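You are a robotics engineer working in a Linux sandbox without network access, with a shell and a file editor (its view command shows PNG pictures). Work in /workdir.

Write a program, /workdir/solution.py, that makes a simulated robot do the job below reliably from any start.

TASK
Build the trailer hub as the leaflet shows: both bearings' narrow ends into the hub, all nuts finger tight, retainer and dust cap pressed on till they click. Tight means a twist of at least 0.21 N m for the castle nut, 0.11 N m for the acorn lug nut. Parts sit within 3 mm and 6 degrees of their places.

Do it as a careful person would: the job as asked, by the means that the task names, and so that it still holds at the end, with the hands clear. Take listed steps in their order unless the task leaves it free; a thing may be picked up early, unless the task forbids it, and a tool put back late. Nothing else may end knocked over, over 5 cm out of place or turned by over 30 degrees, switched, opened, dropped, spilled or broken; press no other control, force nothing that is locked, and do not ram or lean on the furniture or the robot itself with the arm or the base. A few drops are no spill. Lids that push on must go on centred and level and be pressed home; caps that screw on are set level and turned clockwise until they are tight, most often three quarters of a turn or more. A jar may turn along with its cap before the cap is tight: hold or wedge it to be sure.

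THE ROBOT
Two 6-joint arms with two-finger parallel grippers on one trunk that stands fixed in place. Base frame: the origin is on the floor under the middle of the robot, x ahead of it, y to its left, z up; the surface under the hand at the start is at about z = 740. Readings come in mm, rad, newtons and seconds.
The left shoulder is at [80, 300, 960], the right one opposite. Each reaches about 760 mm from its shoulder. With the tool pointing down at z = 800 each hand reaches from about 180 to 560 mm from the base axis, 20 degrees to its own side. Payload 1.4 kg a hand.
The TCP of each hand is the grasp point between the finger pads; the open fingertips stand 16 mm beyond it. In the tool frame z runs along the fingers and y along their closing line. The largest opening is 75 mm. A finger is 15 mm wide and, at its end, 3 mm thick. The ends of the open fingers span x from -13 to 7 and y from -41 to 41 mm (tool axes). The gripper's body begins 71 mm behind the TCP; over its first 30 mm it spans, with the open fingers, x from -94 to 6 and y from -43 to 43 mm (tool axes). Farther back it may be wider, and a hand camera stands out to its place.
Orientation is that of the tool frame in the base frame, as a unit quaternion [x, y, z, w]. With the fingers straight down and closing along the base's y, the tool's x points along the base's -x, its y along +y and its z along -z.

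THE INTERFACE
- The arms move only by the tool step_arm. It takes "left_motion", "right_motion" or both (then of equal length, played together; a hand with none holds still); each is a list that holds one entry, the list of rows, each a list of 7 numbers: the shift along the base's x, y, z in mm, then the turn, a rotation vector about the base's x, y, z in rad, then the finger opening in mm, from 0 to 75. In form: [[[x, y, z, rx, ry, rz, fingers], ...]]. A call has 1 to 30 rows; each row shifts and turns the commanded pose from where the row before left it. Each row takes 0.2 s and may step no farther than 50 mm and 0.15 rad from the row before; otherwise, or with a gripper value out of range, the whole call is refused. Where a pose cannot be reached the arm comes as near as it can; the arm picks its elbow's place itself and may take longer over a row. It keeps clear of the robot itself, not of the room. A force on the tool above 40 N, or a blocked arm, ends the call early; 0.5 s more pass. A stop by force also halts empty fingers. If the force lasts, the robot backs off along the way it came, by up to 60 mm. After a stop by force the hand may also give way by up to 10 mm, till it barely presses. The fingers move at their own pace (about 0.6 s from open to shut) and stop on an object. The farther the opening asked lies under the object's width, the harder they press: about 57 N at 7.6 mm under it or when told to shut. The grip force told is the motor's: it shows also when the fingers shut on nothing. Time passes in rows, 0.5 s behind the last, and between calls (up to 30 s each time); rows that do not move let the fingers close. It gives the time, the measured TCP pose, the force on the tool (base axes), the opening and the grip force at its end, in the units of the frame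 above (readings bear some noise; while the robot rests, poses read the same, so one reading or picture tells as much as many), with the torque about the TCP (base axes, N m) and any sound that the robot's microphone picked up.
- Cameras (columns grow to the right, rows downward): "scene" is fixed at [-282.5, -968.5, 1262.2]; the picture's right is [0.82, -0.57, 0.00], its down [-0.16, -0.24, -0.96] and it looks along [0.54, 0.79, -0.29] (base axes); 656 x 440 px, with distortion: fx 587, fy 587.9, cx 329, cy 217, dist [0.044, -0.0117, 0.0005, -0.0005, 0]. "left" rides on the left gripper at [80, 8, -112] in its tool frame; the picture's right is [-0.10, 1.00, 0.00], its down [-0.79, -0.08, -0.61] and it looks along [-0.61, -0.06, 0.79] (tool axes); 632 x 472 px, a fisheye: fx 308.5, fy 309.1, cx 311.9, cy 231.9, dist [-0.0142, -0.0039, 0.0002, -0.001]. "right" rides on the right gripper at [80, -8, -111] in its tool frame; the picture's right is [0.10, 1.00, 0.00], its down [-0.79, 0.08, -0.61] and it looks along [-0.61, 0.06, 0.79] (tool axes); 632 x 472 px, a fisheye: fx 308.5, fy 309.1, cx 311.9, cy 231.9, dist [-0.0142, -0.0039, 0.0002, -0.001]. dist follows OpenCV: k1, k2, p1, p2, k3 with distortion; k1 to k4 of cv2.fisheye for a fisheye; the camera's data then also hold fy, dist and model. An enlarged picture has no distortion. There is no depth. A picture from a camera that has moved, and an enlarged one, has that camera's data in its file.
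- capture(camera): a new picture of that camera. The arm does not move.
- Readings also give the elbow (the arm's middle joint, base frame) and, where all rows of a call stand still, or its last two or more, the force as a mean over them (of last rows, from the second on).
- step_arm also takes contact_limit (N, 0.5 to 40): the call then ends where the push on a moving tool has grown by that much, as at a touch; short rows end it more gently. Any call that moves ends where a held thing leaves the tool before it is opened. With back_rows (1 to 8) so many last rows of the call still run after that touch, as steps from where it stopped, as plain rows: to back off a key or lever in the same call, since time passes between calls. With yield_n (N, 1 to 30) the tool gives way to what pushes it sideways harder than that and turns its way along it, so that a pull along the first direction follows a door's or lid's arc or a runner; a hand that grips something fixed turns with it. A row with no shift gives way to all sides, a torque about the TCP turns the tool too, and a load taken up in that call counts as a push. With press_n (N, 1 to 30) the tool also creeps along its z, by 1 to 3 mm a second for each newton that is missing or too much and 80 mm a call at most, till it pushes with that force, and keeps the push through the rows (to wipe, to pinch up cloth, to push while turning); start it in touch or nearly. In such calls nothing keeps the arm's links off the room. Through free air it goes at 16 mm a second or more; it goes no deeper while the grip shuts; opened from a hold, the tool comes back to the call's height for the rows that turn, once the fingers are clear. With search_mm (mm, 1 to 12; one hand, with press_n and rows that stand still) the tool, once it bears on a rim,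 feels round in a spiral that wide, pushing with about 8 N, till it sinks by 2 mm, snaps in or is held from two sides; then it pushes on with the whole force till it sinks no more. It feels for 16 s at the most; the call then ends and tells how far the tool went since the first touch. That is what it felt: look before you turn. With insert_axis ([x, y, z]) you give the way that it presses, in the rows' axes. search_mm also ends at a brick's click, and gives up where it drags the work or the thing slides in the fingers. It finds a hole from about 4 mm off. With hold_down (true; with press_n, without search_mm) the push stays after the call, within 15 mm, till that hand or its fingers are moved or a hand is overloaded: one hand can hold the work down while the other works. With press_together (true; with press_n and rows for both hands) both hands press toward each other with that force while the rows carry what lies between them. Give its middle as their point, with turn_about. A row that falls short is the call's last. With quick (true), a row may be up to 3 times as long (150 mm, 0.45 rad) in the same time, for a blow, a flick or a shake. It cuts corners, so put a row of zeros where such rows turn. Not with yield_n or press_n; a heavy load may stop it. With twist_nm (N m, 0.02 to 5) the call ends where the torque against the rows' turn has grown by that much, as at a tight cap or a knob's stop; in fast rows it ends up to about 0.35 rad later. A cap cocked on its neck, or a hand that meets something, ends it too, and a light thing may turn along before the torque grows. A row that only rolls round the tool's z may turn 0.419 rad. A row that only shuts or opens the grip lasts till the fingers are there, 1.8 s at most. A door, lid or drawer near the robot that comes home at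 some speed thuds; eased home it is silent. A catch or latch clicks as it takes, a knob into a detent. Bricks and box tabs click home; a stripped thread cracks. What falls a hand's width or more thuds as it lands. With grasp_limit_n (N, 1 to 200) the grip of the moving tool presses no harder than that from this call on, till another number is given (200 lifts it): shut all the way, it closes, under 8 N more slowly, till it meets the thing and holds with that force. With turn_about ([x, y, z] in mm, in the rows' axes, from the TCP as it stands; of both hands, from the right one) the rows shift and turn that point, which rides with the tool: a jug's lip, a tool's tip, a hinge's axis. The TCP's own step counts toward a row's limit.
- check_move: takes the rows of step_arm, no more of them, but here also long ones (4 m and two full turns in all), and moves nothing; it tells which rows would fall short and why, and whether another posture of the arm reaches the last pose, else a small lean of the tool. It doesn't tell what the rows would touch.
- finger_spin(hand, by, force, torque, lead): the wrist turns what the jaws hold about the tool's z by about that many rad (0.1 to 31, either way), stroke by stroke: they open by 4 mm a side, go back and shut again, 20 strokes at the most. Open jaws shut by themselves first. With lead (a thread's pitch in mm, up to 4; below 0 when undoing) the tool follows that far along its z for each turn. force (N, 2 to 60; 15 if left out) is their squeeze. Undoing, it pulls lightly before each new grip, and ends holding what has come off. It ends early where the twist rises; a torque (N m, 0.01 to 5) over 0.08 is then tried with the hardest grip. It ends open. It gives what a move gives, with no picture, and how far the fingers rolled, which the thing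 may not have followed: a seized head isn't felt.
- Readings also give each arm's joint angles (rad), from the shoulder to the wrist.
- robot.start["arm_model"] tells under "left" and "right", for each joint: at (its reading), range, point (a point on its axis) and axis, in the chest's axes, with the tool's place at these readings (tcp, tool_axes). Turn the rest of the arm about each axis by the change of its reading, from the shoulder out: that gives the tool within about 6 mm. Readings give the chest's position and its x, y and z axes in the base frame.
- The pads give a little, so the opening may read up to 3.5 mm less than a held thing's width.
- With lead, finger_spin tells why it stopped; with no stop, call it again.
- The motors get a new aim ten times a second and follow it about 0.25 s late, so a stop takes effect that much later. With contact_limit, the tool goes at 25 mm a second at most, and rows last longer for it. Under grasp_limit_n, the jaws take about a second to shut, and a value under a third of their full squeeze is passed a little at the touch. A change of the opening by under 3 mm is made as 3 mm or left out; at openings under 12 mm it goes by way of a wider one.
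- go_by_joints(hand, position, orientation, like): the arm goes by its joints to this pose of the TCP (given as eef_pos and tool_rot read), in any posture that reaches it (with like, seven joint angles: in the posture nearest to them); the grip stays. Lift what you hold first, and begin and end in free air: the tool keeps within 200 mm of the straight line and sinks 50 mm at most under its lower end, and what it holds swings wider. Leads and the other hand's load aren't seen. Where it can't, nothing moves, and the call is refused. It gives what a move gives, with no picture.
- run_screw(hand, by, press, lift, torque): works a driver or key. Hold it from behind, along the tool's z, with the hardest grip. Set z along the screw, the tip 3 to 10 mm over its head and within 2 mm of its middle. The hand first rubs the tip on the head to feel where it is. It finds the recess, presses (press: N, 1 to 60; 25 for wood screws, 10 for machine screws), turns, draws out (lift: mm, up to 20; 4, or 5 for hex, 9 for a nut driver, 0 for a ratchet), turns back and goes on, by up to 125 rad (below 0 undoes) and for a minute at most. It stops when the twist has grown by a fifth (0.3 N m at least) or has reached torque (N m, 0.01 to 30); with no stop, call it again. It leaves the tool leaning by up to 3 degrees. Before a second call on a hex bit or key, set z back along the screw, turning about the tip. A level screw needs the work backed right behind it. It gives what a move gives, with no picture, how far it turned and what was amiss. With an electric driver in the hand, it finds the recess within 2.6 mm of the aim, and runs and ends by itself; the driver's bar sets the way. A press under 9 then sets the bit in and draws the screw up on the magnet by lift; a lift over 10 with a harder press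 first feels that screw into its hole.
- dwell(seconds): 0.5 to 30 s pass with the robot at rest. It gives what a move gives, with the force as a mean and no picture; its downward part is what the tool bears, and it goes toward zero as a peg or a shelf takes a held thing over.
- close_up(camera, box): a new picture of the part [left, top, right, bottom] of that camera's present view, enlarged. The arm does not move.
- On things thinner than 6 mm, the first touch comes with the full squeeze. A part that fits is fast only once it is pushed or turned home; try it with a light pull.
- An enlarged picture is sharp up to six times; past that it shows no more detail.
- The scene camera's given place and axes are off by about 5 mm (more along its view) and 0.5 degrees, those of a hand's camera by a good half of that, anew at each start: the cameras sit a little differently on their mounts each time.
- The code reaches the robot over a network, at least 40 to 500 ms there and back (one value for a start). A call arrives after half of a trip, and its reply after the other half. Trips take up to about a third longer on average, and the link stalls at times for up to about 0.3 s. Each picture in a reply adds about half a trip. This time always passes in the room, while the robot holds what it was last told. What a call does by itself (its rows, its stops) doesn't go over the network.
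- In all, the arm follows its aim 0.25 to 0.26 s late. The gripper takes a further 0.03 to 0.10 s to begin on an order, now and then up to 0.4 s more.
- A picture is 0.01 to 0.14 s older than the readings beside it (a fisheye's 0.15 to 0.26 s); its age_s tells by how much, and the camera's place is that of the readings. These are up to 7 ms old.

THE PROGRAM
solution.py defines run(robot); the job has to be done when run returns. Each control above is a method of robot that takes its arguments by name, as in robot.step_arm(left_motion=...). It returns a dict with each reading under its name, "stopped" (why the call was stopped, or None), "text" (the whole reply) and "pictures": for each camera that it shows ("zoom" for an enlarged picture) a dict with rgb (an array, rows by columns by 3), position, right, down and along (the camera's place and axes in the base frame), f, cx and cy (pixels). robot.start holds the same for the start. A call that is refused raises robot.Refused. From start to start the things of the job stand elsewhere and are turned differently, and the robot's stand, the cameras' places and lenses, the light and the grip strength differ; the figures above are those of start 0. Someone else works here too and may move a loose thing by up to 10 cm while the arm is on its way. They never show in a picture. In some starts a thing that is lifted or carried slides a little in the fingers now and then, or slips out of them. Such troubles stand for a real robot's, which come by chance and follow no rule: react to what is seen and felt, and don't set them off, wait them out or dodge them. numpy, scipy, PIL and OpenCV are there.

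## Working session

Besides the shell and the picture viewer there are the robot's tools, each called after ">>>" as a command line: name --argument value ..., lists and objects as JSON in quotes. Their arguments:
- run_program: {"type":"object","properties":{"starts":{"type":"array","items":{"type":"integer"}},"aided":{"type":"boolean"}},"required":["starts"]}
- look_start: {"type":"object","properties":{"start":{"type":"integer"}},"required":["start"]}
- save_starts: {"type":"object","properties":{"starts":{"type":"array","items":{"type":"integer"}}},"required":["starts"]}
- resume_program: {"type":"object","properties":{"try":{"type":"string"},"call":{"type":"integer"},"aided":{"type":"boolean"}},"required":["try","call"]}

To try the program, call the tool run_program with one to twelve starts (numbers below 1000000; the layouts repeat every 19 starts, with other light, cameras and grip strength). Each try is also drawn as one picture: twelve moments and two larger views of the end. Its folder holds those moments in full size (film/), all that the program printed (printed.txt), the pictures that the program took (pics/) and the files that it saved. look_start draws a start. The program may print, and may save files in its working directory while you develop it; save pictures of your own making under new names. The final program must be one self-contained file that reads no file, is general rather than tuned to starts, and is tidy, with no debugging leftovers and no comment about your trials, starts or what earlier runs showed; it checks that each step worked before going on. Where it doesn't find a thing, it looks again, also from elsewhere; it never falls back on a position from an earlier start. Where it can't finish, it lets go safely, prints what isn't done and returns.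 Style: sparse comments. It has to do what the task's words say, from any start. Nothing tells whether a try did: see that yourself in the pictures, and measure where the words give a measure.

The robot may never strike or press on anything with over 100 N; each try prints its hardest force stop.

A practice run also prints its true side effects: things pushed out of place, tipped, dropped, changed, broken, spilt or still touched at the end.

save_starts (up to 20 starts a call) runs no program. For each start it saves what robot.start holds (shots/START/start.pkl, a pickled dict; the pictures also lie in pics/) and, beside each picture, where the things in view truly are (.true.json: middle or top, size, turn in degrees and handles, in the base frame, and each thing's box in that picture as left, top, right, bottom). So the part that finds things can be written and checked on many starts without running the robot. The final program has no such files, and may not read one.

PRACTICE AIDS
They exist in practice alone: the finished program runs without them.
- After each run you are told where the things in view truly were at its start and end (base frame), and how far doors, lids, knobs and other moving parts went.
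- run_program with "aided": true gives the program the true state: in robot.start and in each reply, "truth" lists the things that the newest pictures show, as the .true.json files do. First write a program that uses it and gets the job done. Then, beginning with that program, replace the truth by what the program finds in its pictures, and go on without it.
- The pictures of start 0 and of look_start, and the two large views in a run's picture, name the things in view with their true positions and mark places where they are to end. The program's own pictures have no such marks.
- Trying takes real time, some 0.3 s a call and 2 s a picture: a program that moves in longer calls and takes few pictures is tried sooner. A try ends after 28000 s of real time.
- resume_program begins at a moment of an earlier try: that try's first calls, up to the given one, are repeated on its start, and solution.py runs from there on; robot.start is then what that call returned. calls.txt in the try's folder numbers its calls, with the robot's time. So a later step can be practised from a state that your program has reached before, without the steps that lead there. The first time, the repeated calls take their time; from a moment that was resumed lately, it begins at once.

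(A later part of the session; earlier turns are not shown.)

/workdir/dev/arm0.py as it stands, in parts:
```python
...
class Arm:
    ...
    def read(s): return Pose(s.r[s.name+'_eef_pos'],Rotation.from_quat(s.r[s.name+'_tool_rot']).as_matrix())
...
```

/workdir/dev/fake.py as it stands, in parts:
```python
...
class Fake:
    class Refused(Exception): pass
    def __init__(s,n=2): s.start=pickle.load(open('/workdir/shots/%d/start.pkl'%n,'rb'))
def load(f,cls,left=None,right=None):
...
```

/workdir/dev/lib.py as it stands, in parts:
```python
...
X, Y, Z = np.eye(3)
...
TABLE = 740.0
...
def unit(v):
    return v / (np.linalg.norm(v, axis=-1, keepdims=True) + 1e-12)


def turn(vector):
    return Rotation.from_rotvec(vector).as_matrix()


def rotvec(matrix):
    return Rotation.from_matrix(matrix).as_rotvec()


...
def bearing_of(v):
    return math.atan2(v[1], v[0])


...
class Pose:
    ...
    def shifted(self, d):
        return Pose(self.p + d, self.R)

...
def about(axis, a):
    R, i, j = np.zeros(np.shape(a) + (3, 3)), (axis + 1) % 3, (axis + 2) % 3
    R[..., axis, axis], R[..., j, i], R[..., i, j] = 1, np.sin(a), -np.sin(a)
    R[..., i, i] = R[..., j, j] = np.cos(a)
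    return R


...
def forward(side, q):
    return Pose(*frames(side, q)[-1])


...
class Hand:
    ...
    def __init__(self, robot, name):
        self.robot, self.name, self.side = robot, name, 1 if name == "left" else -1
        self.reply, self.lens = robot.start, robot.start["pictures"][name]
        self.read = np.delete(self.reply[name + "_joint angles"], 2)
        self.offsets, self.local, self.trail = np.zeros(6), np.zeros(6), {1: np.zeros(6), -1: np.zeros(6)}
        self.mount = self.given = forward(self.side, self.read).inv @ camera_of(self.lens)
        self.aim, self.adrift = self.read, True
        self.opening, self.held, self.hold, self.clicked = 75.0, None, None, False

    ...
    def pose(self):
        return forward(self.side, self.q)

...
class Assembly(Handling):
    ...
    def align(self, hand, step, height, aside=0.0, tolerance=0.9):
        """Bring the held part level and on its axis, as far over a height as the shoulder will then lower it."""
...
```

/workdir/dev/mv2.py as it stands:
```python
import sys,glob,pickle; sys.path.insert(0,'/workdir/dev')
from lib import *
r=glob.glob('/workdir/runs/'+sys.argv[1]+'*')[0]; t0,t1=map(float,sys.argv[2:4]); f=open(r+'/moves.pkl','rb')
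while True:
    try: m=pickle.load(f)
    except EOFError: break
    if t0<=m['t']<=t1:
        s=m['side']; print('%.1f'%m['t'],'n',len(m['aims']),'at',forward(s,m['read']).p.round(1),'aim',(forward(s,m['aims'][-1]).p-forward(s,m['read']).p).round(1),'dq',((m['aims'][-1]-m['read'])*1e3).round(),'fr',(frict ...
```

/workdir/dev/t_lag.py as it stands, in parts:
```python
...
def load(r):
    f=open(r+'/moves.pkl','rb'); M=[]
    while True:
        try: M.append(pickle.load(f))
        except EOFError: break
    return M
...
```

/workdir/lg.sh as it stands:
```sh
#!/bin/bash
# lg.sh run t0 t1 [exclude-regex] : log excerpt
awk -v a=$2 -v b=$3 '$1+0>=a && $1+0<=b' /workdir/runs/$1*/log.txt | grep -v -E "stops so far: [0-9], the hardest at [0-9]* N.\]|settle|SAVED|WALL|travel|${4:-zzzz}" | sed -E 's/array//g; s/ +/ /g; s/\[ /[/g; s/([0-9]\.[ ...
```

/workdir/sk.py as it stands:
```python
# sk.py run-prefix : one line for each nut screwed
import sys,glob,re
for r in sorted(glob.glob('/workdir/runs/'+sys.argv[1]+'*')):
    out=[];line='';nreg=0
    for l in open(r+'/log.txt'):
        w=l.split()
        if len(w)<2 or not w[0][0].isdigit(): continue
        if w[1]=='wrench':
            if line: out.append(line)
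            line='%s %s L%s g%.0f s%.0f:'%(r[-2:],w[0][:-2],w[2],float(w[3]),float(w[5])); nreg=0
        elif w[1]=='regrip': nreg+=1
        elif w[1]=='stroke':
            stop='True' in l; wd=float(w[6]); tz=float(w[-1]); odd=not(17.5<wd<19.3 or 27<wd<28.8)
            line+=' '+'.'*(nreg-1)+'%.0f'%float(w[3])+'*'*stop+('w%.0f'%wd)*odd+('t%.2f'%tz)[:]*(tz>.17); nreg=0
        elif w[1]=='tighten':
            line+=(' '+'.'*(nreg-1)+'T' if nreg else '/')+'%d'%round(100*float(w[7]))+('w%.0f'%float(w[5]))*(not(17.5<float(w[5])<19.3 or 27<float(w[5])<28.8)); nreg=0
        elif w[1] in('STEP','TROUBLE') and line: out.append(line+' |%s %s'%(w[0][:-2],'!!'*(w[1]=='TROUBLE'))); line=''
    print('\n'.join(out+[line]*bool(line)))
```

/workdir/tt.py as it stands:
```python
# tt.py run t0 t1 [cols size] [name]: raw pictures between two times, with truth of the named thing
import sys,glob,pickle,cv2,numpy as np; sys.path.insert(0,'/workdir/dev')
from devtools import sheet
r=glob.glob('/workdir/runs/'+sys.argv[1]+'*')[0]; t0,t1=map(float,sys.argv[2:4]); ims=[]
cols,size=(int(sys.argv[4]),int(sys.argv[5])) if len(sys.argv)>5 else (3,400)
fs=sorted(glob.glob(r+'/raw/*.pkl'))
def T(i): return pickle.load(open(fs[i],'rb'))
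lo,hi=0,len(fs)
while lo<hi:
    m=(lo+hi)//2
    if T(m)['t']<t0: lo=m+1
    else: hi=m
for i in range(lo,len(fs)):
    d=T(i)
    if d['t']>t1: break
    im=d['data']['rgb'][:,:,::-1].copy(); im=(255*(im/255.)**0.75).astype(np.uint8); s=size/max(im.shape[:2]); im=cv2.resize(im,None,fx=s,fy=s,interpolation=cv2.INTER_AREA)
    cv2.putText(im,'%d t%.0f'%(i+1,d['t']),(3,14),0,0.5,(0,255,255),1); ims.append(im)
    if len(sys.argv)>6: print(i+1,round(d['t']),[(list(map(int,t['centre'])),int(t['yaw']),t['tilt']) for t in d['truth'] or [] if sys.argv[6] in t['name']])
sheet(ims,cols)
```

```bash
cd /workdir/dev; cat > t_cal4.py <<'E'
import sys,pickle,numpy as np
from lib import *
np.set_printoptions(precision=1,suppress=True,linewidth=200)
D=pickle.load(open('/tmp/cal3.pkl','rb'))
def fit(d,name,sj,sr,st,stcp,known=None):
    side=1 if name=='left' else -1; mount=Pose(*d['hands'][name=='right']['mount'])
    S=[(r,Pose(p,R),k) for n,r,p,R,k in d['S']['sightings'] if n==name]
    P0={'stand':Pose(*d['S']['stand']),'board':Pose(*d['S']['board'])}
    def poses(x):
        if known is not None: return known
        return {k:Pose([x[12+3*i],x[13+3*i],TABLE],about(2,x[14+3*i])) for i,k in enumerate(P0)}
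    def mis(x):
        P=poses(x); T=Pose(x[9:12],turn(x[6:9])); parts=[x[:6]/sj,x[6:9]/sr,x[9:12]/st,(x-x0)[12:]/100]; pr=[]
        for r,seen,k in S:
            tool=forward(side,r+x[:6])@T; pose=tool@seen; m=(stand if k=='stand' else board).middle*Z; blur=np.linalg.norm(seen.p-mount.p)/200
            parts+=[(pose@m-P[k]@m)/blur,rotvec(pose.R@P[k].R.T)/blur/0.004]; pr.append((tool.p-forward(side,r).p)/stcp/len(S)**.5)
        return np.concatenate(parts+pr)
    x0=np.r_[np.zeros(12),np.concatenate([[*p.p[:2],bearing_of(p.R[:,0])] for p in P0.values()])]
    f=least_squares(mis,x0,loss='soft_l1',x_scale=[.01]*9+[3]*3+[3,3,.01]*2)
    res=f.fun[18:18+6*len(S)].reshape(-1,6)
    tcp=f.fun[18+6*len(S):].reshape(-1,3)*stcp*len(S)**.5
    return f.x,poses(f.x),np.sqrt((res[:,:3]**2).mean()),np.sqrt((res[:,3:]**2).mean()),np.linalg.norm(tcp,axis=1).mean()
if __name__=='__main__':
  for label,args in dict(now=(.03,1e-5,1e-3,1e4),tool=(.01,.06,3,1e4),tool2=(.004,.06,3,1e4),tcp=(.03,.06,3,4)).items():
    rows=[]
    for r,d in D.items():
        x,P,a,b,t=fit(d,'left',*args); xr,_,ar,br,tr=fit(d,'right',*args,known=P)
        eb=P['board'].p[:2]-d['board']['centre'][:2]; es=P['stand'].p[:2]-d['stand'][:2] if d['stand'] else [np.nan]*2
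        rows.append([*eb,*es,a,b,t,ar,br,tr])
        if label in sys.argv: print(r[-2:],np.degrees(x[:9]),x[9:12],np.array(rows[-1]))
    print(label,'rms: board xy, stand xy, L pos rot tcp, R pos rot tcp',np.round(np.sqrt(np.nanmean(np.array(rows)**2,0)),2).tolist())
E
time python3 t_cal4.py tool
```

```text
now rms: board xy, stand xy, L pos rot tcp, R pos rot tcp [11.46, 2.82, 11.71, 3.1, 0.85, 0.62, 12.99, 1.75, 1.01, 12.76]
27 [-0.  -0.3 -0.2 -1.4  0.1  0.   0.2  0.1 -0.7] [-3.6 -0.8 -2.9] [ 7.8 -1.3  9.1 -0.1  0.5  0.7 11.2  1.3  1.1  8.8]
32 [-0.  -0.1 -0.4 -0.3  1.1 -0.  -0.2 -0.   0.8] [-2.2  0.8 -2.2] [4.6 3.3 5.  4.  0.7 0.6 7.7 0.9 0.9 7.9]
38 [-0.  -0.2 -0.3 -0.5  0.  -0.  -0.2  0.3  1. ] [ 0.   0.3 -1.9] [ 1.9  0.   2.3 -0.   0.7  0.6  5.3  1.   1.   3.2]
40 [-0.  -0.  -0.3 -0.3 -0.7 -0.  -0.5 -0.2  0.7] [-0.7  0.2 -3.3] [-0.5 -2.3  2.1 -0.6  0.9  0.8  5.9  1.3  1.1 10.7]
42 [-0.  -0.2  0.4  2.  -0.9 -0.1  0.1 -0.2  1.3] [-2.4  2.3 -3.9] [-12.2  -2.5   nan   nan   0.6   0.7   9.5   0.7   1.   14.9]
43 [ 0.  -0.  -0.1  0.1  1.8  0.1  0.1  0.1 -0.9] [-1.7 -2.1 -5.4] [0.2 2.2 0.3 4.3 0.6 0.6 7.  0.5 0.9 6.3]
48 [-0.  -0.2  0.1  0.7  0.2  0.1 -0.1 -0.2 -2.5] [-1.1 -2.7 -4.4] [-3.3 -3.4 -3.2 -1.6  0.6  0.5  6.2  1.3  1.  11.3]
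49 [-0.  -0.3  0.  -0.2  0.2 -0.1 -0.4 -0.   1.4] [-1.6  1.6 -3.5] [-1.6  1.4 -0.5  2.3  0.7  0.7  5.7  1.8  0.9 11.5]
57 [-0.  -0.2 -0.1 -0.6 -0.  -0.   0.1 -0.   1.1] [-1.2  0.7 -2.2] [2.1 0.6 3.3 0.7 0.7 0.5 5.5 1.2 1.  3.8]
58 [-0.  -0.1  0.2  3.5  1.5  0.1  0.3  0.4 -1.3] [-1.4 -0.9 -4.3] [-13.9   2.  -13.3   3.5   0.7   0.5  15.9   1.3   0.8  13.6]
60 [-0.  -0.1  0.5  3.9 -0.1  0.  -0.3 -0.2 -0. ] [-1.7 -0.5 -3.4] [-20.8  -3.7 -17.9  -2.5   0.6   0.5  17.6   2.5   1.1  21.7]
63 [ 0.  -0.1  0.1  0.7 -1.   0.1  0.1  0.1 -1.7] [-1.3 -1.2 -4.8] [-6.5 -4.1 -4.1 -3.5  0.6  0.4  7.3  1.1  0.9  9.2]
64 [-0.   0.1 -1.3 -4.6  0.3  0.1 -0.2  0.2 -1. ] [-1.8 -3.6 -1.3] [23.9 -2.8 27.  -2.3  0.7  0.5 27.4  2.3  0.6 23.5]
66 [-0.  -0.1  0.2  0.6 -0.5  0.1 -0.1 -0.3 -1.5] [-3.  -2.4 -4.1] [-1.5 -1.8 -1.9 -3.1  0.8  0.3  5.9  1.7  0.7 11.8]
69 [-0.  -0.   0.1  0.7 -1.1  0.  -0.  -0.1  0.7] [-1.5 -1.3 -4.6] [-6.1 -5.   nan  nan  0.7  0.6  6.7  0.8  1.   7.4]
71 [-0.   0.5  0.4  6.2  2.4  0.  -0.4  0.2 -0.6] [ 0.2 -0.9 -3.6] [-24.5   5.5 -26.5   7.6   1.    0.8  29.4   2.5   1.   25.8]
72 [-0.  -0.1 -0.7 -2.2 -0.   0.1 -0.2  0.  -1.7] [ 0.1 -1.4 -2.1] [ 9.2  0.1 11.3 -0.6  0.7  0.6 13.5  1.8  1.  10. ]
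73 [-0.  -0.3  0.3  1.1 -0.   0.  -0.   0.4  0.5] [-1.2 -0.6 -2.9] [-6.7 -1.8 -5.3 -0.6  0.5  0.4  6.4  0.7  0.6  9.8]
74 [-0.  -0.3  0.4  3.5  0.4 -0.  -0.1  0.1  1. ] [-1.8 -0.6 -2.2] [-17.2  -1.5 -15.    0.2   0.6   0.6  15.3   1.6   0.7  18.3]
75 [ 0.  -0.3  0.2  0.9 -1.   0.1 -0.2  0.2 -2.5] [-2.1 -1.3 -3.5] [-4.8 -5.7 -3.2 -4.3  0.5  0.5  7.1  0.9  1.   9.9]
tool rms: board xy, stand xy, L pos rot tcp, R pos rot tcp [11.35, 3.02, 11.74, 3.03, 0.67, 0.57, 12.86, 1.48, 0.93, 13.38]
tool2 rms: board xy, stand xy, L pos rot tcp, R pos rot tcp [11.02, 2.99, 11.36, 2.75, 0.68, 0.58, 12.41, 1.59, 0.97, 12.97]
tcp rms: board xy, stand xy, L pos rot tcp, R pos rot tcp [12.06, 1.95, 11.44, 1.07, 0.69, 0.57, 11.66, 1.58, 0.94, 12.78]
real	0m54.831s
user	0m54.984s
sys	0m0.044s
```

```bash
cd /workdir/dev; cat > t_cal5.py <<'E'
import sys,pickle,numpy as np
from lib import *
np.set_printoptions(precision=1,suppress=True,linewidth=200)
D=pickle.load(open('/tmp/cal3.pkl','rb'))
home=np.array([0,0.464,1.634,1.035,1.57,0])
def fit(d,name):
    side=1 if name=='left' else -1; mount=Pose(*d['hands'][name=='right']['mount'])
    S=[(r,Pose(p,R),k) for n,r,p,R,k in d['S']['sightings'] if n==name]
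    P={'stand':Pose([*d['stand'][:2],TABLE],Pose(*d['S']['stand']).R),'board':Pose([*d['board']['centre'][:2],TABLE],Pose(*d['S']['board']).R)}
    def mis(x):
        T=Pose(x[9:12],turn(x[6:9])); parts=[x[:6]/.04,x[6:9]/.015,x[9:12]/3,x[12:15]/30]
        for r,seen,k in S:
            pose=(forward(side,r+x[:6])@T@seen).shifted(x[12:15]); m=(stand if k=='stand' else board).middle*Z; blur=np.linalg.norm(seen.p-mount.p)/200
            parts+=[(pose@m-P[k]@m)/blur,rotvec(pose.R@P[k].R.T)/blur/0.004]
        return np.concatenate(parts)
    f=least_squares(mis,np.zeros(15),loss='soft_l1',x_scale=[.01]*9+[3]*6); x=f.x
    res=f.fun[15:].reshape(-1,6)
    h=forward(side,home+x[:6]).p-forward(side,home).p
    return x,np.sqrt((res[:,:3]**2).mean()),np.sqrt((res[:,3:]**2).mean()),h
for r,d in D.items():
    if d['stand'] and int(r[-2:])>48:
        for n in('left','right'):
            x,a,b,h=fit(d,n); print(r[-2:],n[0],np.degrees(x[:6]),np.degrees(x[6:9]),x[9:12],'base',x[12:],'home',h,round(a,2),round(b,2))
E
time python3 t_cal5.py | sed 's/  */ /g'
```

```text
49 l [ 0.1 -0.4 1.2 -1.2 0.2 -1.5] [-0.3 0. 0.1] [-1.3 1.2 -3.1] base [ 1.6 -1.7 4.8] home [-0.9 1. -2.7] 0.76 0.64
49 r [-0.3 0.4 1.1 4.6 -0.2 4.3] [ 0. -0.5 0.2] [ 0.8 1.4 -6.3] base [22. -4.4 -2.3] home [-25.2 2.4 -1.1] 0.93 0.97
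57 l [-0. -0. 0.8 -1.7 -0. -0.9] [0.1 0. 0.1] [-0. 0. -1.1] base [-3.6 -0.6 6.5] home [ 2.7 0.9 -4. ] 0.65 0.52
57 r [-0.6 0.6 -0.4 1.4 -2.7 1.9] [ 0.4 -0.4 0.1] [ 2.1 2.2 -4.8] base [ 8.7 -6.5 -1. ] home [-4. 5.5 -0.5] 0.66 1.01
58 l [-0.2 -0.1 0.2 3.5 1.6 1.5] [ 0.2 0.3 -0.2] [ 0.2 -0.2 -2.1] base [13.2 -4.8 3.3] home [-15.8 4.3 2.5] 0.69 0.56
58 r [ 0.3 -0.2 0.3 -1.2 0.3 -1.1] [-0. -0.1 -0.2] [-0.7 0.4 -4.4] base [-1.3 -2.1 1.2] home [ 3.8 0.2 -0.5] 0.63 0.71
60 l [ 0. -0.2 1.4 3.1 -0.1 -0.1] [-0.2 -0.2 0. ] [-0.9 -0.1 -2.8] base [19. 2.3 4.5] home [-20.1 -0.3 -0.7] 0.71 0.54
60 r [-1. 0.4 -1.8 -1.5 -2.6 0.1] [-0.2 0.1 -0.1] [ 0.9 1.3 -3.9] base [-12. -2.2 -5.1] home [15.6 1.3 3.3] 0.67 0.87
63 l [-0.3 -0. 0.8 0.1 -1. 1.5] [ 0.1 0. -0.2] [ 0. -0.3 -3.1] base [4.6 1.8 5.3] home [-4.4 -2.4 -2.3] 0.65 0.45
63 r [-0.4 0.5 -0.7 0.6 -1.4 1.3] [-0.2 0.3 0.1] [-0.4 0.7 -6.8] base [ 0.5 -2.4 -3.1] home [ 0.8 2.6 -0. ] 0.89 0.88
64 l [-0.3 0.2 -1.1 -4.9 0.4 1. ] [-0.1 0.1 -0. ] [-1.8 -2.3 -1.6] base [-27.4 -0.4 1.5] home [26.7 2.3 0.2] 0.7 0.46
64 r [-0. -0.3 -0.9 2.7 -0.8 -3.3] [ 0.2 -0.3 -0.3] [-0. 0.4 -4.7] base [ 8.8 2.5 -7.8] home [-6.2 -0.3 6.9] 0.61 0.51
66 l [ 0.1 0.2 1. -0.5 -0.5 1.6] [-0.1 -0.4 -0.1] [-0.9 -1.6 -0.5] base [1. 4.3 9.8] home [-3.6 -3.1 -4.9] 0.74 0.36
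66 r [ 0.3 -0.4 0.4 4.6 1.1 -3.2] [ 0.4 -0.2 -0.4] [-0.4 1.5 -7.5] base [21.8 3.1 -9.1] home [-20.6 -4. 4.8] 0.55 0.76
71 l [ 0.2 0.5 -1.4 8.1 2.4 0.7] [-0.4 0.2 -0.1] [-0.9 -0.5 -5.7] base [ 27.2 -6.4 -10.5] home [-26.6 5.5 10.1] 0.88 0.78
71 r [ 0.1 0.2 -0.5 -2.5 0.4 -1.5] [ 0.5 -0.3 -0.2] [-0.1 -0.2 -4.9] base [-9.7 0.7 -0.5] home [13.2 -1.5 -0.5] 0.63 0.8
72 l [ 0.1 0.2 0.4 -3.6 0. 1.5] [-0.1 0.1 -0.2] [ 1.1 -0.1 -0.4] base [-12. 1.6 8.5] home [13. -1.5 -4.6] 0.71 0.57
72 r [-0.8 -0.6 0.4 2.2 -2.8 -2.1] [ 0. -0.2 -0.3] [ 0.9 0.8 -6.3] base [10.3 -2.6 -5.8] home [-10.5 1.8 3.6] 0.76 1.0
73 l [-0.1 -0.4 0.7 0.8 -0. -0.4] [-0. 0.4 0.1] [-0.1 -0.8 -1.4] base [ 5.9 -0.5 3.3] home [-7. 0.9 0.1] 0.49 0.42
73 r [ 0.6 -0.1 -0.2 2.4 1.1 2.1] [-0.6 0.1 0.2] [ 0.7 0.8 -4.7] base [10.5 -2.1 -4.9] home [-8.6 2.1 3.6] 0.62 0.65
74 l [-0.2 -0.3 0.9 3. 0.5 -0.8] [-0. 0.1 0.2] [-0.8 -0.9 -1.2] base [15.5 -1.7 3.6] home [-17.3 3. 1.4] 0.66 0.56
74 r [ 0.1 0.3 -1.2 -0.1 -0. 4.7] [0.5 0.3 0.3] [-0.3 0.3 -5.6] base [-3. -2.5 -4.9] home [6.6 4.2 2.5] 0.48 0.58
75 l [-0.1 -0.3 1.4 -0.2 -0.9 2.3] [-0.1 0.2 -0.2] [-0.3 0.1 -1.6] base [4.6 4.3 7.3] home [-6.3 -4.1 -3. ] 0.55 0.49
75 r [ 0.1 0.1 1. 0.2 -0. 2.8] [ 0.4 -0.2 0.1] [ 0.1 2.3 -7.4] base [ 5.8 -2.4 -0.2] home [-6.5 2.9 -4.1] 0.67 1.0
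real	0m5.177s
user	0m5.344s
sys	0m0.036s
```

```bash
cd /workdir/dev; cat > t_cal6.py <<'E'
import sys,pickle,glob,numpy as np
from lib import *
np.set_printoptions(precision=1,suppress=True,linewidth=200)
D=pickle.load(open('/tmp/cal3.pkl','rb'))
home=np.array([0,0.464,1.634,1.035,1.57,0])
def startq(r,name):
    S=pickle.load(open('/workdir/shots/%d/start.pkl'%(int(r[-2:])%19),'rb')); return np.delete(S[name+'_joint angles'],2)
def fit(r,d,name,ref,sj,sb,st,known=None):
    side=1 if name=='left' else -1; mount=Pose(*d['hands'][name=='right']['mount']); h=home if ref=='home' else startq(r,name)
    S=[(q,Pose(p,R),k) for n,q,p,R,k in d['S']['sightings'] if n==name]
    P0={'stand':Pose(*d['S']['stand']),'board':Pose(*d['S']['board'])}
    def poses(x): return known or {k:Pose([x[12+3*i],x[13+3*i],TABLE],about(2,x[14+3*i])) for i,k in enumerate(P0)}
    def mis(x):
        P=poses(x); shift=x[6:9]+forward(side,h).p-forward(side,h+x[:6]).p; parts=[x[:6]/np.repeat([sj,.05],3),x[6:9]/sb,x[9:12]/st,(x-x0)[12:]/100]
        for q,seen,k in S:
            pose=(forward(side,q+x[:6])@Pose(x[9:12])@seen).shifted(shift); m=(stand if k=='stand' else board).middle*Z; blur=np.linalg.norm(seen.p-mount.p)/200
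            parts+=[(pose@m-P[k]@m)/blur,rotvec(pose.R@P[k].R.T)/blur/0.004]
        return np.concatenate(parts)
    x0=np.r_[np.zeros(12),np.concatenate([[*p.p[:2],bearing_of(p.R[:,0])] for p in P0.values()])]
    f=least_squares(mis,x0,loss='soft_l1',x_scale=[.01]*6+[3]*6+[3,3,.01]*2); res=f.fun[18:].reshape(-1,6)
    return f.x,poses(f.x),np.sqrt((res[:,:3]**2).mean()),np.sqrt((res[:,3:]**2).mean())
for label,args in dict(home=('home',.008,3,1e-3),start=('start',.008,3,1e-3),homeT=('home',.008,3,3),homeTight=('home',.004,3,3)).items():
    rows=[];X=[]
    for r,d in D.items():
        x,P,a,b=fit(r,d,'left',*args); xr,_,ar,br=fit(r,d,'right',*args,known=P)
        eb=P['board'].p[:2]-d['board']['centre'][:2]; es=P['stand'].p[:2]-d['stand'][:2] if d['stand'] else [np.nan]*2
        rows.append([*eb,*es,a,b,ar,br]); X.append([np.r_[np.degrees(y[:3]),y[6:12]] for y in(x,xr)])
        if int(r[-2:])%19 in(2,4) and label in('home','start'): print('  ',r[-2:],np.array(rows[-1]))
    print(label,'rms board, stand, L, R',np.round(np.sqrt(np.nanmean(np.array(rows)**2,0)),2).tolist(),'\n  mean',np.mean(X,0).ravel(),'\n  sd',np.std(X,0).ravel())
E
time python3 t_cal6.py | sed 's/  */ /g'
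```

```text
 40 [-3.4 -2.7 0.1 0.2 1. 0.8 0.7 1.1]
 42 [-3.8 -2.1 nan nan 0.7 0.7 1. 1.1]
home rms board, stand, L, R [2.33, 1.91, 1.43, 0.93, 0.78, 0.62, 0.86, 0.93] 
 mean [-0. 0.1 0.2 -0. 0. 4.9 -0. -0. -0. -0. -0.1 -0. 0.3 -1.2 2.8 0. 0. -0. ] 
 sd [0. 0.1 0.2 0. 0. 1.1 0. 0. 0. 0.4 0.2 0.1 2.5 1.2 0.9 0. 0. 0. ]
 40 [-3.3 -2.6 0.1 0.2 1. 0.8 0.8 1.1]
 42 [-10.4 4.6 nan nan 0.7 0.7 1. 1.1]
start rms board, stand, L, R [3.19, 2.09, 1.44, 0.92, 0.78, 0.62, 0.86, 0.93] 
 mean [-0. 0.1 0.2 -0. 0. 4.8 -0. -0. -0. -0. -0.1 -0. -0. -0.9 2.8 0. 0. -0. ] 
 sd [0. 0.1 0.2 0. 0. 1.1 0. 0. 0. 0.4 0.2 0.1 3.4 1.8 0.9 0. 0. 0. ]
homeT rms board, stand, L, R [2.18, 1.84, 1.22, 1.06, 0.68, 0.62, 0.7, 0.91] 
 mean [-0. -0. 0.1 -0. 0. 1.7 -1.3 -0.3 -3.2 -0.1 0. 0. 0.9 -0.6 -0.8 1. 0.4 -4.3] 
 sd [0. 0.2 0.1 0. 0. 0.9 1.1 1. 1.2 0.4 0.2 0.1 2. 0.9 0.7 1.1 0.8 0.7]
homeTight rms board, stand, L, R [2.25, 1.85, 1.21, 1.09, 0.68, 0.62, 0.71, 0.92] 
 mean [-0. -0. 0. -0. 0. 1.6 -1.3 -0.3 -3.3 -0.1 0. 0. 0.9 -0.5 -0.8 1. 0.3 -4.2] 
 sd [0. 0.1 0. 0. 0. 0.8 1. 1. 1.2 0.2 0.1 0. 1.8 1.2 0.7 1.1 0.9 0.7]
real	0m44.531s
user	0m44.605s
sys	0m0.076s
```

```bash
cd /workdir/dev; python3 - <<'E'
s=open('t_cal6.py').read()
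s=s.replace("pose=(forward(side,q+x[:6])@Pose(x[9:12])@seen).shifted(shift); m=(stand if k=='stand' else board).middle*Z;","m=(stand if k=='stand' else board).middle*Z; pose=(forward(side,q+x[:6])@Pose((seen@m-mount.p)*x[9+(k=='board')]/100+unit(seen@m-mount.p)*x[11])@seen).shifted(shift);")
s=s.replace("dict(home=('home',.008,3,1e-3),start=('start',.008,3,1e-3),homeT=('home',.008,3,3),homeTight=('home',.004,3,3))","dict(scale=('home',.004,2,np.array([2,2,1e-3])),both=('home',.004,2,np.array([2,2,4])),range=('home',.004,2,np.array([1e-3,1e-3,4])))")
open('t_cal7.py','w').write(s)
E
time python3 t_cal7.py | sed 's/  */ /g'
```

```text
scale rms board, stand, L, R [2.38, 2.59, 1.07, 1.08, 0.67, 0.63, 0.86, 0.93] 
 mean [-0. -0. 0.1 -0. 0. 4.3 -0.5 0.5 -0. 0. -0. -0. 0.6 -0.6 1.4 -0.6 -0.4 -0. ] 
 sd [0. 0. 0. 0. 0. 1.4 0.5 0.3 0. 0.3 0.1 0. 1.8 1.3 1.3 0.3 0.3 0. ]
both rms board, stand, L, R [2.37, 2.6, 1.09, 1.08, 0.67, 0.63, 0.85, 0.93] 
 mean [-0. -0. 0.1 -0. 0. 4.3 -0.5 0.5 -0. 0. -0. -0. 0.6 -0.6 1.4 -0.6 -0.3 -0.4] 
 sd [0. 0. 0. 0. 0. 1.4 0.3 0.2 1. 0.3 0.1 0. 1.8 1.3 1.3 0.2 0.3 0.8]
range rms board, stand, L, R [2.4, 1.56, 1.12, 1.05, 0.78, 0.62, 0.89, 0.93] 
 mean [-0. 0. 0. -0. 0. 4.2 -0. 0. -0.9 -0.1 -0. -0. 0.3 -0. 0.9 -0. 0. -2.4] 
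 sd [0. 0.1 0. 0. 0. 1.4 0. 0. 1.4 0.2 0.1 0. 1.8 1.1 1. 0. 0. 0.7]
real	0m36.962s
user	0m37.090s
sys	0m0.055s
```

```bash
cd /workdir/dev; python3 - <<'E'
import pickle,numpy as np
np.set_printoptions(precision=1,suppress=True)
D=pickle.load(open('/tmp/cal3.pkl','rb'))
for i in (0,1):
    d=np.array([v['hands'][i]['mount'][0]-v['hands'][i]['given'][0] for v in D.values()]); print(d.mean(0),d.std(0),np.array([v['hands'][i]['given'][0] for v in D.values()]).std(0))
E
cd ..; grep -h " see " runs/050*/log.txt | sed -E 's/array//g; s/[][(),]/ /g' | awk '{n=NF; if ($n>0.4) print $(n-4),$(n-3),$(n-2)}' | python3 -c "
import sys,numpy as np
a=np.array([l.split() for l in sys.stdin if 'None' not in l],float); b=a[np.linalg.norm(a,axis=1)>4]; print(len(a),len(b),b.mean(0),b.std(0))"; grep -c . /dev/null; grep -n "hand.side\|other.side\|self.side" src/*.py | wc -l
```

```text
[ 0.9 -0.3 -0. ] [2.3 1.9 2.5] [0.8 0.9 0.2]
[0.9 0.4 2.7] [2.7 2.3 3.6] [0.9 0.7 0.5]
538 129 [ 2.38325581 -3.76302326  2.73302326] [4.65998506 5.96904724 3.61648028]
0
53
```

```bash
cd /workdir
./lg.sh 050_start58 752 790 "stand|hub \[" | cut -c1-130 | head -24; echo; ./lg.sh 050_start75 455 485 "stand|hub \[.*spun" | cut -c1-130| head -24
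```

```text
 755.2 feel castle nut [0.6 -0.0 -1.1] [0.1 -0.5 -0.0] 0.6 w 27.8
 755.2 align [-1.8 0.7 0.5] 0.6
 759.1 feel castle nut [-0.1 -0.0 0.1] [0.0 -0.0 -0.0] 0.6 w 27.8
 759.1 align [-0.5 0.5 -3.4] 0.5
 764.3 feel castle nut [-0.1 0.0 0.1] [-0.1 -0.1 0.0] 0.6 w 27.8
 764.3 align [-1.0 0.2 -0.9] 0.3
 767.7 sink [-1.5 0.0 146.3] [-3. 2.8 3.9]
 772.7 ! ['stopped in row 20 (left hand): the held thing left the tool; ']
 772.7 TROUBLE castle nut 0 Trouble('stopped in row 20 (left hand): the held thing left the tool; ') ['fit', 'bring_on', 'enter', 
 776.8 inspect castle nut height 141.3 seat 135 [0.3 -0.8 140.5] tilt 0.3 0.6
 776.8 inspect castle nut height 141.3 seat 135 [0.1 -0.7 140.8 ] tilt 0.5 0.6
 776.8 wrench 10 43.6 60.0 190.0
 782.7 see castle nut (([-0.8, 3.2, -1.7]), 0.8) 0.7
 782.7 regrip [2.5 4.8 -21.4] 4.9 look short -5.2
 786.9 see castle nut (([0.2, -0.7, 0.4]), 1.0) 0.7
 786.9 regrip [-0.0 2.1 1.2] 0.0 look short -5.0

 457.1 lifted castle nut w 27.7 54.2
 457.1 feel castle nut [-0.7 2.0 0.6] [0.2 -0.9 -0.0] 0.8 w 27.7
 461.3 feel castle nut [-0.4 -0.0 0.9] [-0.1 -0.1 0.0] 0.7 w 27.7
 461.3 align [0.4 -1.2 8.8 ] 0.3
 461.3 cmp castle nut rel [0.3 -1. 169.2 ] true [449.0, 249.0, 910.0] tilt 1 hub [([452.0, 250.0, 834.0], 5.0)] 
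 466.0 feel castle nut [0.3 -0.1 -0.5] [0.3 0.3 -0.0] 0.6 w 27.7
 466.0 align [-0.5 -0.4 -0.4] 0.4
 466.0 cmp castle nut rel [-0.3 -0.6 159.9] true [449.0, 250.0, 900.0] tilt 1 hub [([452.0, 250.0, 834.0], 5.0)] 
 469.3 sink [-0.8 0.7 146.0] [-1.9 0.3 5.4]
 473.7 ! ['stopped in row 18 (left hand): the held thing left the tool; ']
 473.7 TROUBLE castle nut 0 Trouble('stopped in row 18 (left hand): the held thing left the tool; ') ['fit', 'bring_on', 'enter', 
 477.6 inspect castle nut height 140.2 seat 135 [0.3 0.5 140.1] tilt 0.4 0.7
 477.6 inspect castle nut height 140.2 seat 135 [0.1 0.5 140.3] tilt 0.3 0.6
 477.6 wrench 10 43.6 70.0 190.0
 482.7 see castle nut (([-1.3, 0.9, 0.7 ]), 0.8) 0.7
 482.7 regrip [-0.3 4.4 -21.0] -36.0 look short 45.2
```

```bash
cd /workdir; grep -h "TROUBLE" runs/050_start{58,75,71,57,63}/log.txt | grep -v import | sed -E "s/Trouble\(//; s/; the commanded.*'\)//" | cut -c1-170; python3 sk.py 050 | head -30 | cut -c1-150
```

```text
 402.2 TROUBLE hub 0 'missed the lug nut') ['fit', 'clear_round_spindle', 'restage', 'take']
 538.0 TROUBLE outer bearing 0 Missing('cannot find the outer bearing') ['fit', 'fetch', 'take', 'see']
 772.7 TROUBLE castle nut 0 'stopped in row 20 (left hand): the held thing left the tool ['fit', 'bring_on', 'enter', 'sink', 'wriggle', 'follow', 'send']
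 962.0 TROUBLE retainer 0 'stopped in row 6 (left hand): the held thing left the tool ['fit', 'fetch', 'take', 'withdraw', 'line', 'follow', 'send']
 473.7 TROUBLE castle nut 0 'stopped in row 18 (left hand): the held thing left the tool ['fit', 'bring_on', 'enter', 'sink', 'wriggle', 'follow', 'send']
 750.1 TROUBLE lug nut 0 'missed the lug nut') ['fit', 'fetch', 'take']
 204.3 TROUBLE grease seal 0 Missing('cannot find the grease seal') ['fit', 'fetch', 'take', 'see']
 737.3 TROUBLE retainer 0 Missing('cannot find the retainer') ['fit', 'fetch', 'take', 'see']
 819.0 TROUBLE dust cap 0 'stopped in row 6 (left hand): the held thing left the tool ['fit', 'fetch', 'take', 'withdraw', 'line', 'follow', 'send']
 901.8 TROUBLE lug nut 0 'stopped in row 3 (left hand): the force on the tool passed its limit at 40 N (the readings are from after the stop) ['fit', 'fetch', 'take', 'li
1171.2 TROUBLE lug nut 0 Missing('cannot find the lug nut') ['fit', 'fetch', 'take', 'see']
1206.5 TROUBLE lug nut 1 Missing('cannot find the lug nut') ['fit', 'fetch', 'take', 'see']
1242.6 TROUBLE lug nut 2 Missing('cannot find the lug nut') ['fit', 'fetch', 'take', 'see']
1276.1 TROUBLE lug nut 3 Missing('cannot find the lug nut') ['fit', 'fetch', 'take', 'see']
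 710.4 TROUBLE castle nut 0 Missing('cannot find the castle nut') ['fit', 'screw', 'regrip', 'see']
1248.9 TROUBLE castle nut 1 'cannot find the castle nut') ['fit', 'fetch', 'candidates']
1487.2 TROUBLE castle nut 2 'cannot find the castle nut') ['fit', 'fetch', 'candidates']
1729.4 TROUBLE castle nut 3 'cannot find the castle nut') ['fit', 'fetch', 'candidates']
 211.2 TROUBLE grease seal 0 Missing('cannot find the grease seal') ['fit', 'fetch', 'shift', 'restage', 'take', 'see']
 473.9 TROUBLE outer bearing 0 'stopped in row 6 (left hand): the held thing left the tool ['fit', 'fetch', 'take', 'withdraw', 'line', 'follow', 'send']
 587.6 TROUBLE castle nut 0 Missing('cannot find the castle nut') ['fit', 'fetch', 'take', 'see']
 604.5 TROUBLE castle nut 1 Missing('cannot find the castle nut') ['fit', 'fetch', 'take', 'see']
 623.1 TROUBLE castle nut 2 Missing('cannot find the castle nut') ['fit', 'fetch', 'take', 'see']
 641.4 TROUBLE castle nut 3 Missing('cannot find the castle nut') ['fit', 'fetch', 'take', 'see']
 660.4 TROUBLE castle nut 4 Missing('cannot find the castle nut') ['fit', 'fetch', 'take', 'see']
57 704 L10 g44 s190: |710 !!
58 776 L10 g44 s190: .134* .T3/7 163 163 145 163 139 162w35 .T4/10 .164 163 147w35 .T6/7 136w35 .T6/7 159t0.75 .T56 |944 
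58 1111 L20 g29 s190: .158 10* T5/7/5 153 .159 ...152 .160 .149 ..160 .148 ...191 .160 .148 .160 .147 .158t0.56 ...T15/68 |1317 
58 1372 L20 g29 s190: .155* .T5/4 6* T7/4 156 161 141 .162 .144 .162
60 522 L10 g44 s190: .158 165 129* T6/3 162 136 162 143 161 140t0.31 T25/39 |626 
60 844 L20 g29 s190: .164 164 140 165* T2/7 10* T6/3/8 158 159 148 .160 .148 .160 .147 ..161 .146 ..158w19t0.49 .T25 |1026 
60 1132 L20 g29 s190: .156 18* T4/5/3 144 .160 149 ..161 .146 ..161 .145 .161 .146 160 .146 .161 .144w20t0.30 ..T42
63 709 L10 g44 s190: .157 164 136 164 89* T10/5 156 161 144 162 142*w24 T90 |821 
63 990 L20 g29 s190: .164 147 18* .T4/3/6 146 160 .148 160 147 160 148 160 145 160 147 159 143*w14 T70 |1148 
63 1281 L20 g29 s190: .12* T3/5/4 156 158 152 159 151 159 151 159 150 158 148 159
64 732 L10 g44 s190: .164 164 136 .14* .T4/3/7 155 158 153 157 155 156t0.25 ..T-11/36/32/73 |848 
64 1019 L20 g29 s190: .164 137 164 137* T6/4 163 164 140 164 137 163 136 163 136 163 121* ..T9/18/22/27 |1173 
64 1235 L20 g29 s190: .149 164 136 164 135 164 134 164 137 164 136 164 135 164 131w19t0.66 |1370 !!
66 678 L25 g44 s150: .91 21* T6/4/7 |708 !!
66 713 L25 g44 s150: .36* ....T0/7/5 100 ..100 92 99 .92 .100 |794 !!
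66 798 L25 g44 s150: ..98 14* T8/6/7 |829 !!
66 832 L25 g44 s150: .46* T2/1/5 94 99 |866 !!
66 870 L25 g44 s150: .93 12* ...T8/7/4 97w34 ..T4/6/5 .149 |942 !!

71 603 L10 g44 s190: .158 .164 .20* .T8/6/4 160 .160 .150 ..160 .147 160 .145w30t0.79 .T17/64 |730 
71 965 L20 g29 s190: .13* T5/6/7 131 158 154 .158 .153 .158 .151 ...159 .153 ..159 .156 ..159 ..151 .159 .151w13 .T18/71 |1159 
72 550 L10 g44 s190: .30* T3/2/7 160 136 159 151 160 149 159 147 154w29t0.91 .T12/37/51 |658 
72 816 L20 g29 s190: .164 140 164 137 27* .T4/4/7 .136 157 157 .188 157 157 .187 .157 155 .155w20t0.54 ....T-1/42 |996 
72 1048 L20 g29 s190: .149 12* T5/1/6 153 160 147 160 146 160 143 160 147 160 145 161 145 159*w14 .T55
73 761 L10 g44 s190: .157 165 102* ..T7/10/8 146 158 154 157 156 157 .151*w22 T79 |887 
73 1139 L20 g29 s190: ..164 9* T1/4/3 160 135 160 ..152 ..161 .147 ..161 .148 .160 .152 ..160 .146 ..161 ..150*w14 .T74 |1356 
73 1446 L20 g29 s190: .155 10* T4/5 159 161 .147 ..162 .146

75 477 L10 g44 s190: .143 165 136 .165 194 165 19* .T7/7/6 160 160w34 .T6/7/7 160 .131t1.03 T11/68 |622 
75 817 L20 g29 s190: .28* T0/5/4 148 .188 187 .157 .156 .157 .157 ..157 153 .187 .157 ....156 .157 .156 ...135*w13 .T95 |1038 
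```

```bash
cd /workdir; ./lg.sh 050_start71 885 912 | cut -c1-140 | head; echo; ./lg.sh 050_start58 380 403 | cut -c1-140 | head -12; echo; ./lg.sh 050_start75 728 751 | cut -c1-140 | head -12; python3 dev/mv2.py 050_start71 895 903 | cut -c1-200 | head -8; python3 tt.py 050_start71 895 903 2 500 lug | cut -c1-200; cp /tmp/m.png /tmp/a.png;  python3 tt.py 050_start58 388 402 2 500 lug | cut -c1-200; cp /tmp/m.png /tmp/b.png;  python3 tt.py 050_start75 735 750 2 500 lug | cut -c1-200; python3 -c "
import cv2,numpy as np
ims=[cv2.imread('/tmp/%s.png'%n) for n in 'abm']; w=max(i.shape[1] for i in ims)
cv2.imwrite('/tmp/m.png',cv2.resize(np.vstack([np.pad(i,((0,0),(0,w-i.shape[1]),(0,0))) for i in ims]),None,fx=.7,fy=.7))"
```

```text
 886.0 ! ['stops so far: 1']
 887.5 ! ['stops so far: 1']
 888.3 ! ['stops so far: 1']
 889.7 ! ['stops so far: 1']
 889.7 push 10 [-0.6 -1.5 165.3] [0.3 -0.1 11.6] False
 891.1 ! ['heard: snap', 'stops so far: 1']
 891.1 push 18 [-1.0 -1.9 162.5] [1.1 -1. 20.1] True
 892.1 ! ['stops so far: 1']
 893.7 ! ['stops so far: 1']
 893.7 hub [-1.3 0.1 1.9] tilt 0.1 spun -0.2 0.6

 385.5 close in 5.8 [1.7 4.2 -5.3]
 391.7 close in 5.4 [2.1 4.5 -5.6]
 397.9 close in 6.2 [2.5 4.8 -5.3]
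 398.8 gripping, miss [-3.5 -5.6 6.5]
 402.2 lifted lug nut w 0.0 39.5
 402.2 TROUBLE hub 0 Trouble('missed the lug nut') ['fit', 'clear_round_spindle', 'restage', 'take']

 729.8 push 10 [-0.5 -0.3 166.0] [0.2 0.2 10.9] False
 731.3 ! ['heard: snap']
 731.3 push 18 [-0.4 -0.4 164.7] [-0.4 0.6 19.8] True
 734.0 hub [-0.8 -0.3 1.8] tilt 0.1 spun -0.0 0.7
 734.0 inspect dust cap height 129.1 seat 128.5 [0.3 -0.2 128.7 ] tilt 0.1 0.8
 734.0 STEP 8 lug nut
 739.6 see lug nut (([5.3, -2.2, 6.1]), 93.4) 0.7
 741.2 see lug nut (([0.5, 0.3, -0.0]), 93.2) 0.7
 745.8 close in -2.5 [1.3 1.3 1.4]
 746.6 gripping, miss [10.2 -1.4 0.9]
 750.1 lifted lug nut w 0.0 41.0
 750.1 TROUBLE lug nut 0 Trouble('missed the lug nut') ['fit', 'fetch', 'take']
900.3 n 25 at [ 238.8 -241.3  797.7] aim [-11.7  18.4  10.4] dq [  -1.   28. -101.  191.  -14.  -17.] fr [ 5. 28. 16. 11. 22.  9.] F [-9.6 10.9 -3.1]
156 900 [([538, 270, 750], 0, 93), ([569, 138, 750], -11, 93), ([451, -48, 760], 84, 93), ([371, 46, 750], -158, 93), ([244, -203, 750], 114, 93)]
136 740 [([270, -52, 750], 167, 93), ([608, -100, 750], -129, 93), ([425, -183, 750], 79, 93), ([257, 70, 750], -54, 93), ([452, 14, 760], 134, 93)]
137 741 [([270, -52, 750], 167, 93), ([608, -100, 750], -129, 93), ([425, -183, 750], 79, 93), ([257, 70, 750], -54, 93), ([452, 14, 760], 134, 93)]Traceback (most recent call last):
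  File "/workdir/tt.py", line 19, in <module>
    sheet(ims,cols)
    ~~~~~^^^^^^^^^^
  File "/workdir/dev/devtools.py", line 34, in sheet
    h=max(i.shape[0] for i in ims); w=max(i.shape[1] for i in ims)
ValueError: max() iterable argument is empty
```

View /tmp/m.png

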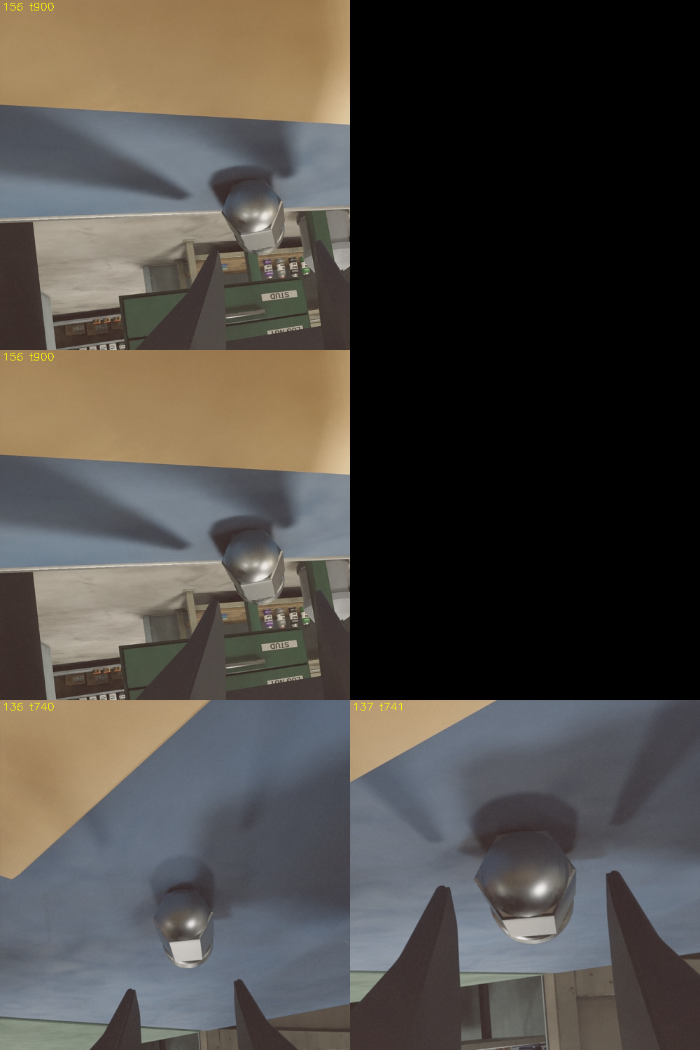

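```bash
cd /workdir; python3 - <<'E'
import pickle,numpy as np
np.set_printoptions(precision=2,suppress=True,linewidth=200)
for r,a,b in(('75',741,747),('58',378,399),('71',899,902),('69',408,412),('64',232,240),('63',580,588)):
    f=open('runs/050_start%s/moves.pkl'%r,'rb'); out=[]
    try:
        while 1:
            m=pickle.load(f)
            if a<=m['t']<=b: out.append(m)
    except EOFError: pass
    print(r,out[-1]['side'],out[-1]['read'],'elbow',np.array([m['read'][2] for m in out]),'F',np.array(out[-2 if len(out)>1 else -1]['force']))
E
./lg.sh 050_start58 366 386 | cut -c1-170; ./lg.sh 050_start63 578 605 | cut -c1-170
```

```text
75 1 [ 0.64  1.39  0.61  0.28  1.57 -0.07] elbow [0.68 0.68 0.62 0.64 0.64 0.61] F [-5.6  3.8  2.3]
58 1 [ 0.71  1.02  1.48  0.86  2.24 -0.65] elbow [1.52 1.49 1.49 1.49 1.49 1.49 1.49 1.49 1.49 1.49 1.48 1.49 1.49 1.49 1.49 1.48 1.48] F [-1.6  1.2  8.6]
71 1 [ 1.07  1.33  0.55  1.14  0.67 -1.71] elbow [0.55] F [-9.6 10.9 -3.1]
69 1 [0.04 0.68 1.28 1.16 1.34 1.63] elbow [1.24 1.28 1.28] F [-0.2  0.   1.2]
64 1 [ 1.14  1.09  1.11  0.97  1.81 -1.83] elbow [1.2  1.12 1.12 1.11 1.11 1.11 1.11] F [-0.4  0.8 -0.2]
63 1 [0.03 0.24 2.49 0.29 1.83 1.14] elbow [1.8  2.44 2.49] F [ 1.8 -0.8 -0.3]
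 376.0 see lug nut (([4.2, -1.2, 3.9]), 92.6) 0.7
 378.9 see lug nut (([0.3, 0.1, -0.0]), 93.0) 0.7
 385.5 close in 5.8 [1.7 4.2 -5.3]
 580.0 hub [-0.2 0.3 1.8] tilt 0.0 spun -0.0 0.7
 580.0 inspect washer height 131.9 seat 132.2 [-0.1 -0.1 131.8] tilt 1.1 0.6
 580.0 STEP 5 castle nut
 585.6 see castle nut (([1. , 2.7 , -2.0]), 1.6) 0.7
 587.6 see castle nut (([7.2, -4.8, 8.0]), 3.1) 0.2
 587.6 TROUBLE castle nut 0 Missing('cannot find the castle nut') ['fit', 'fetch', 'take', 'see']
 596.4 fix hub [-5.2 -1.8 -1.8] 0.5
 596.4 found castle nut [313.6 292.7 748.1 ] tilt 0.0 107.4
 602.5 see castle nut (([0.4, -0.0, -2.0]), 1.2) 0.7
 604.5 see castle nut (([9.0, -0.0, 4.5]), 5.2) 0.2
 604.5 TROUBLE castle nut 1 Missing('cannot find the castle nut') ['fit', 'fetch', 'take', 'see']
```

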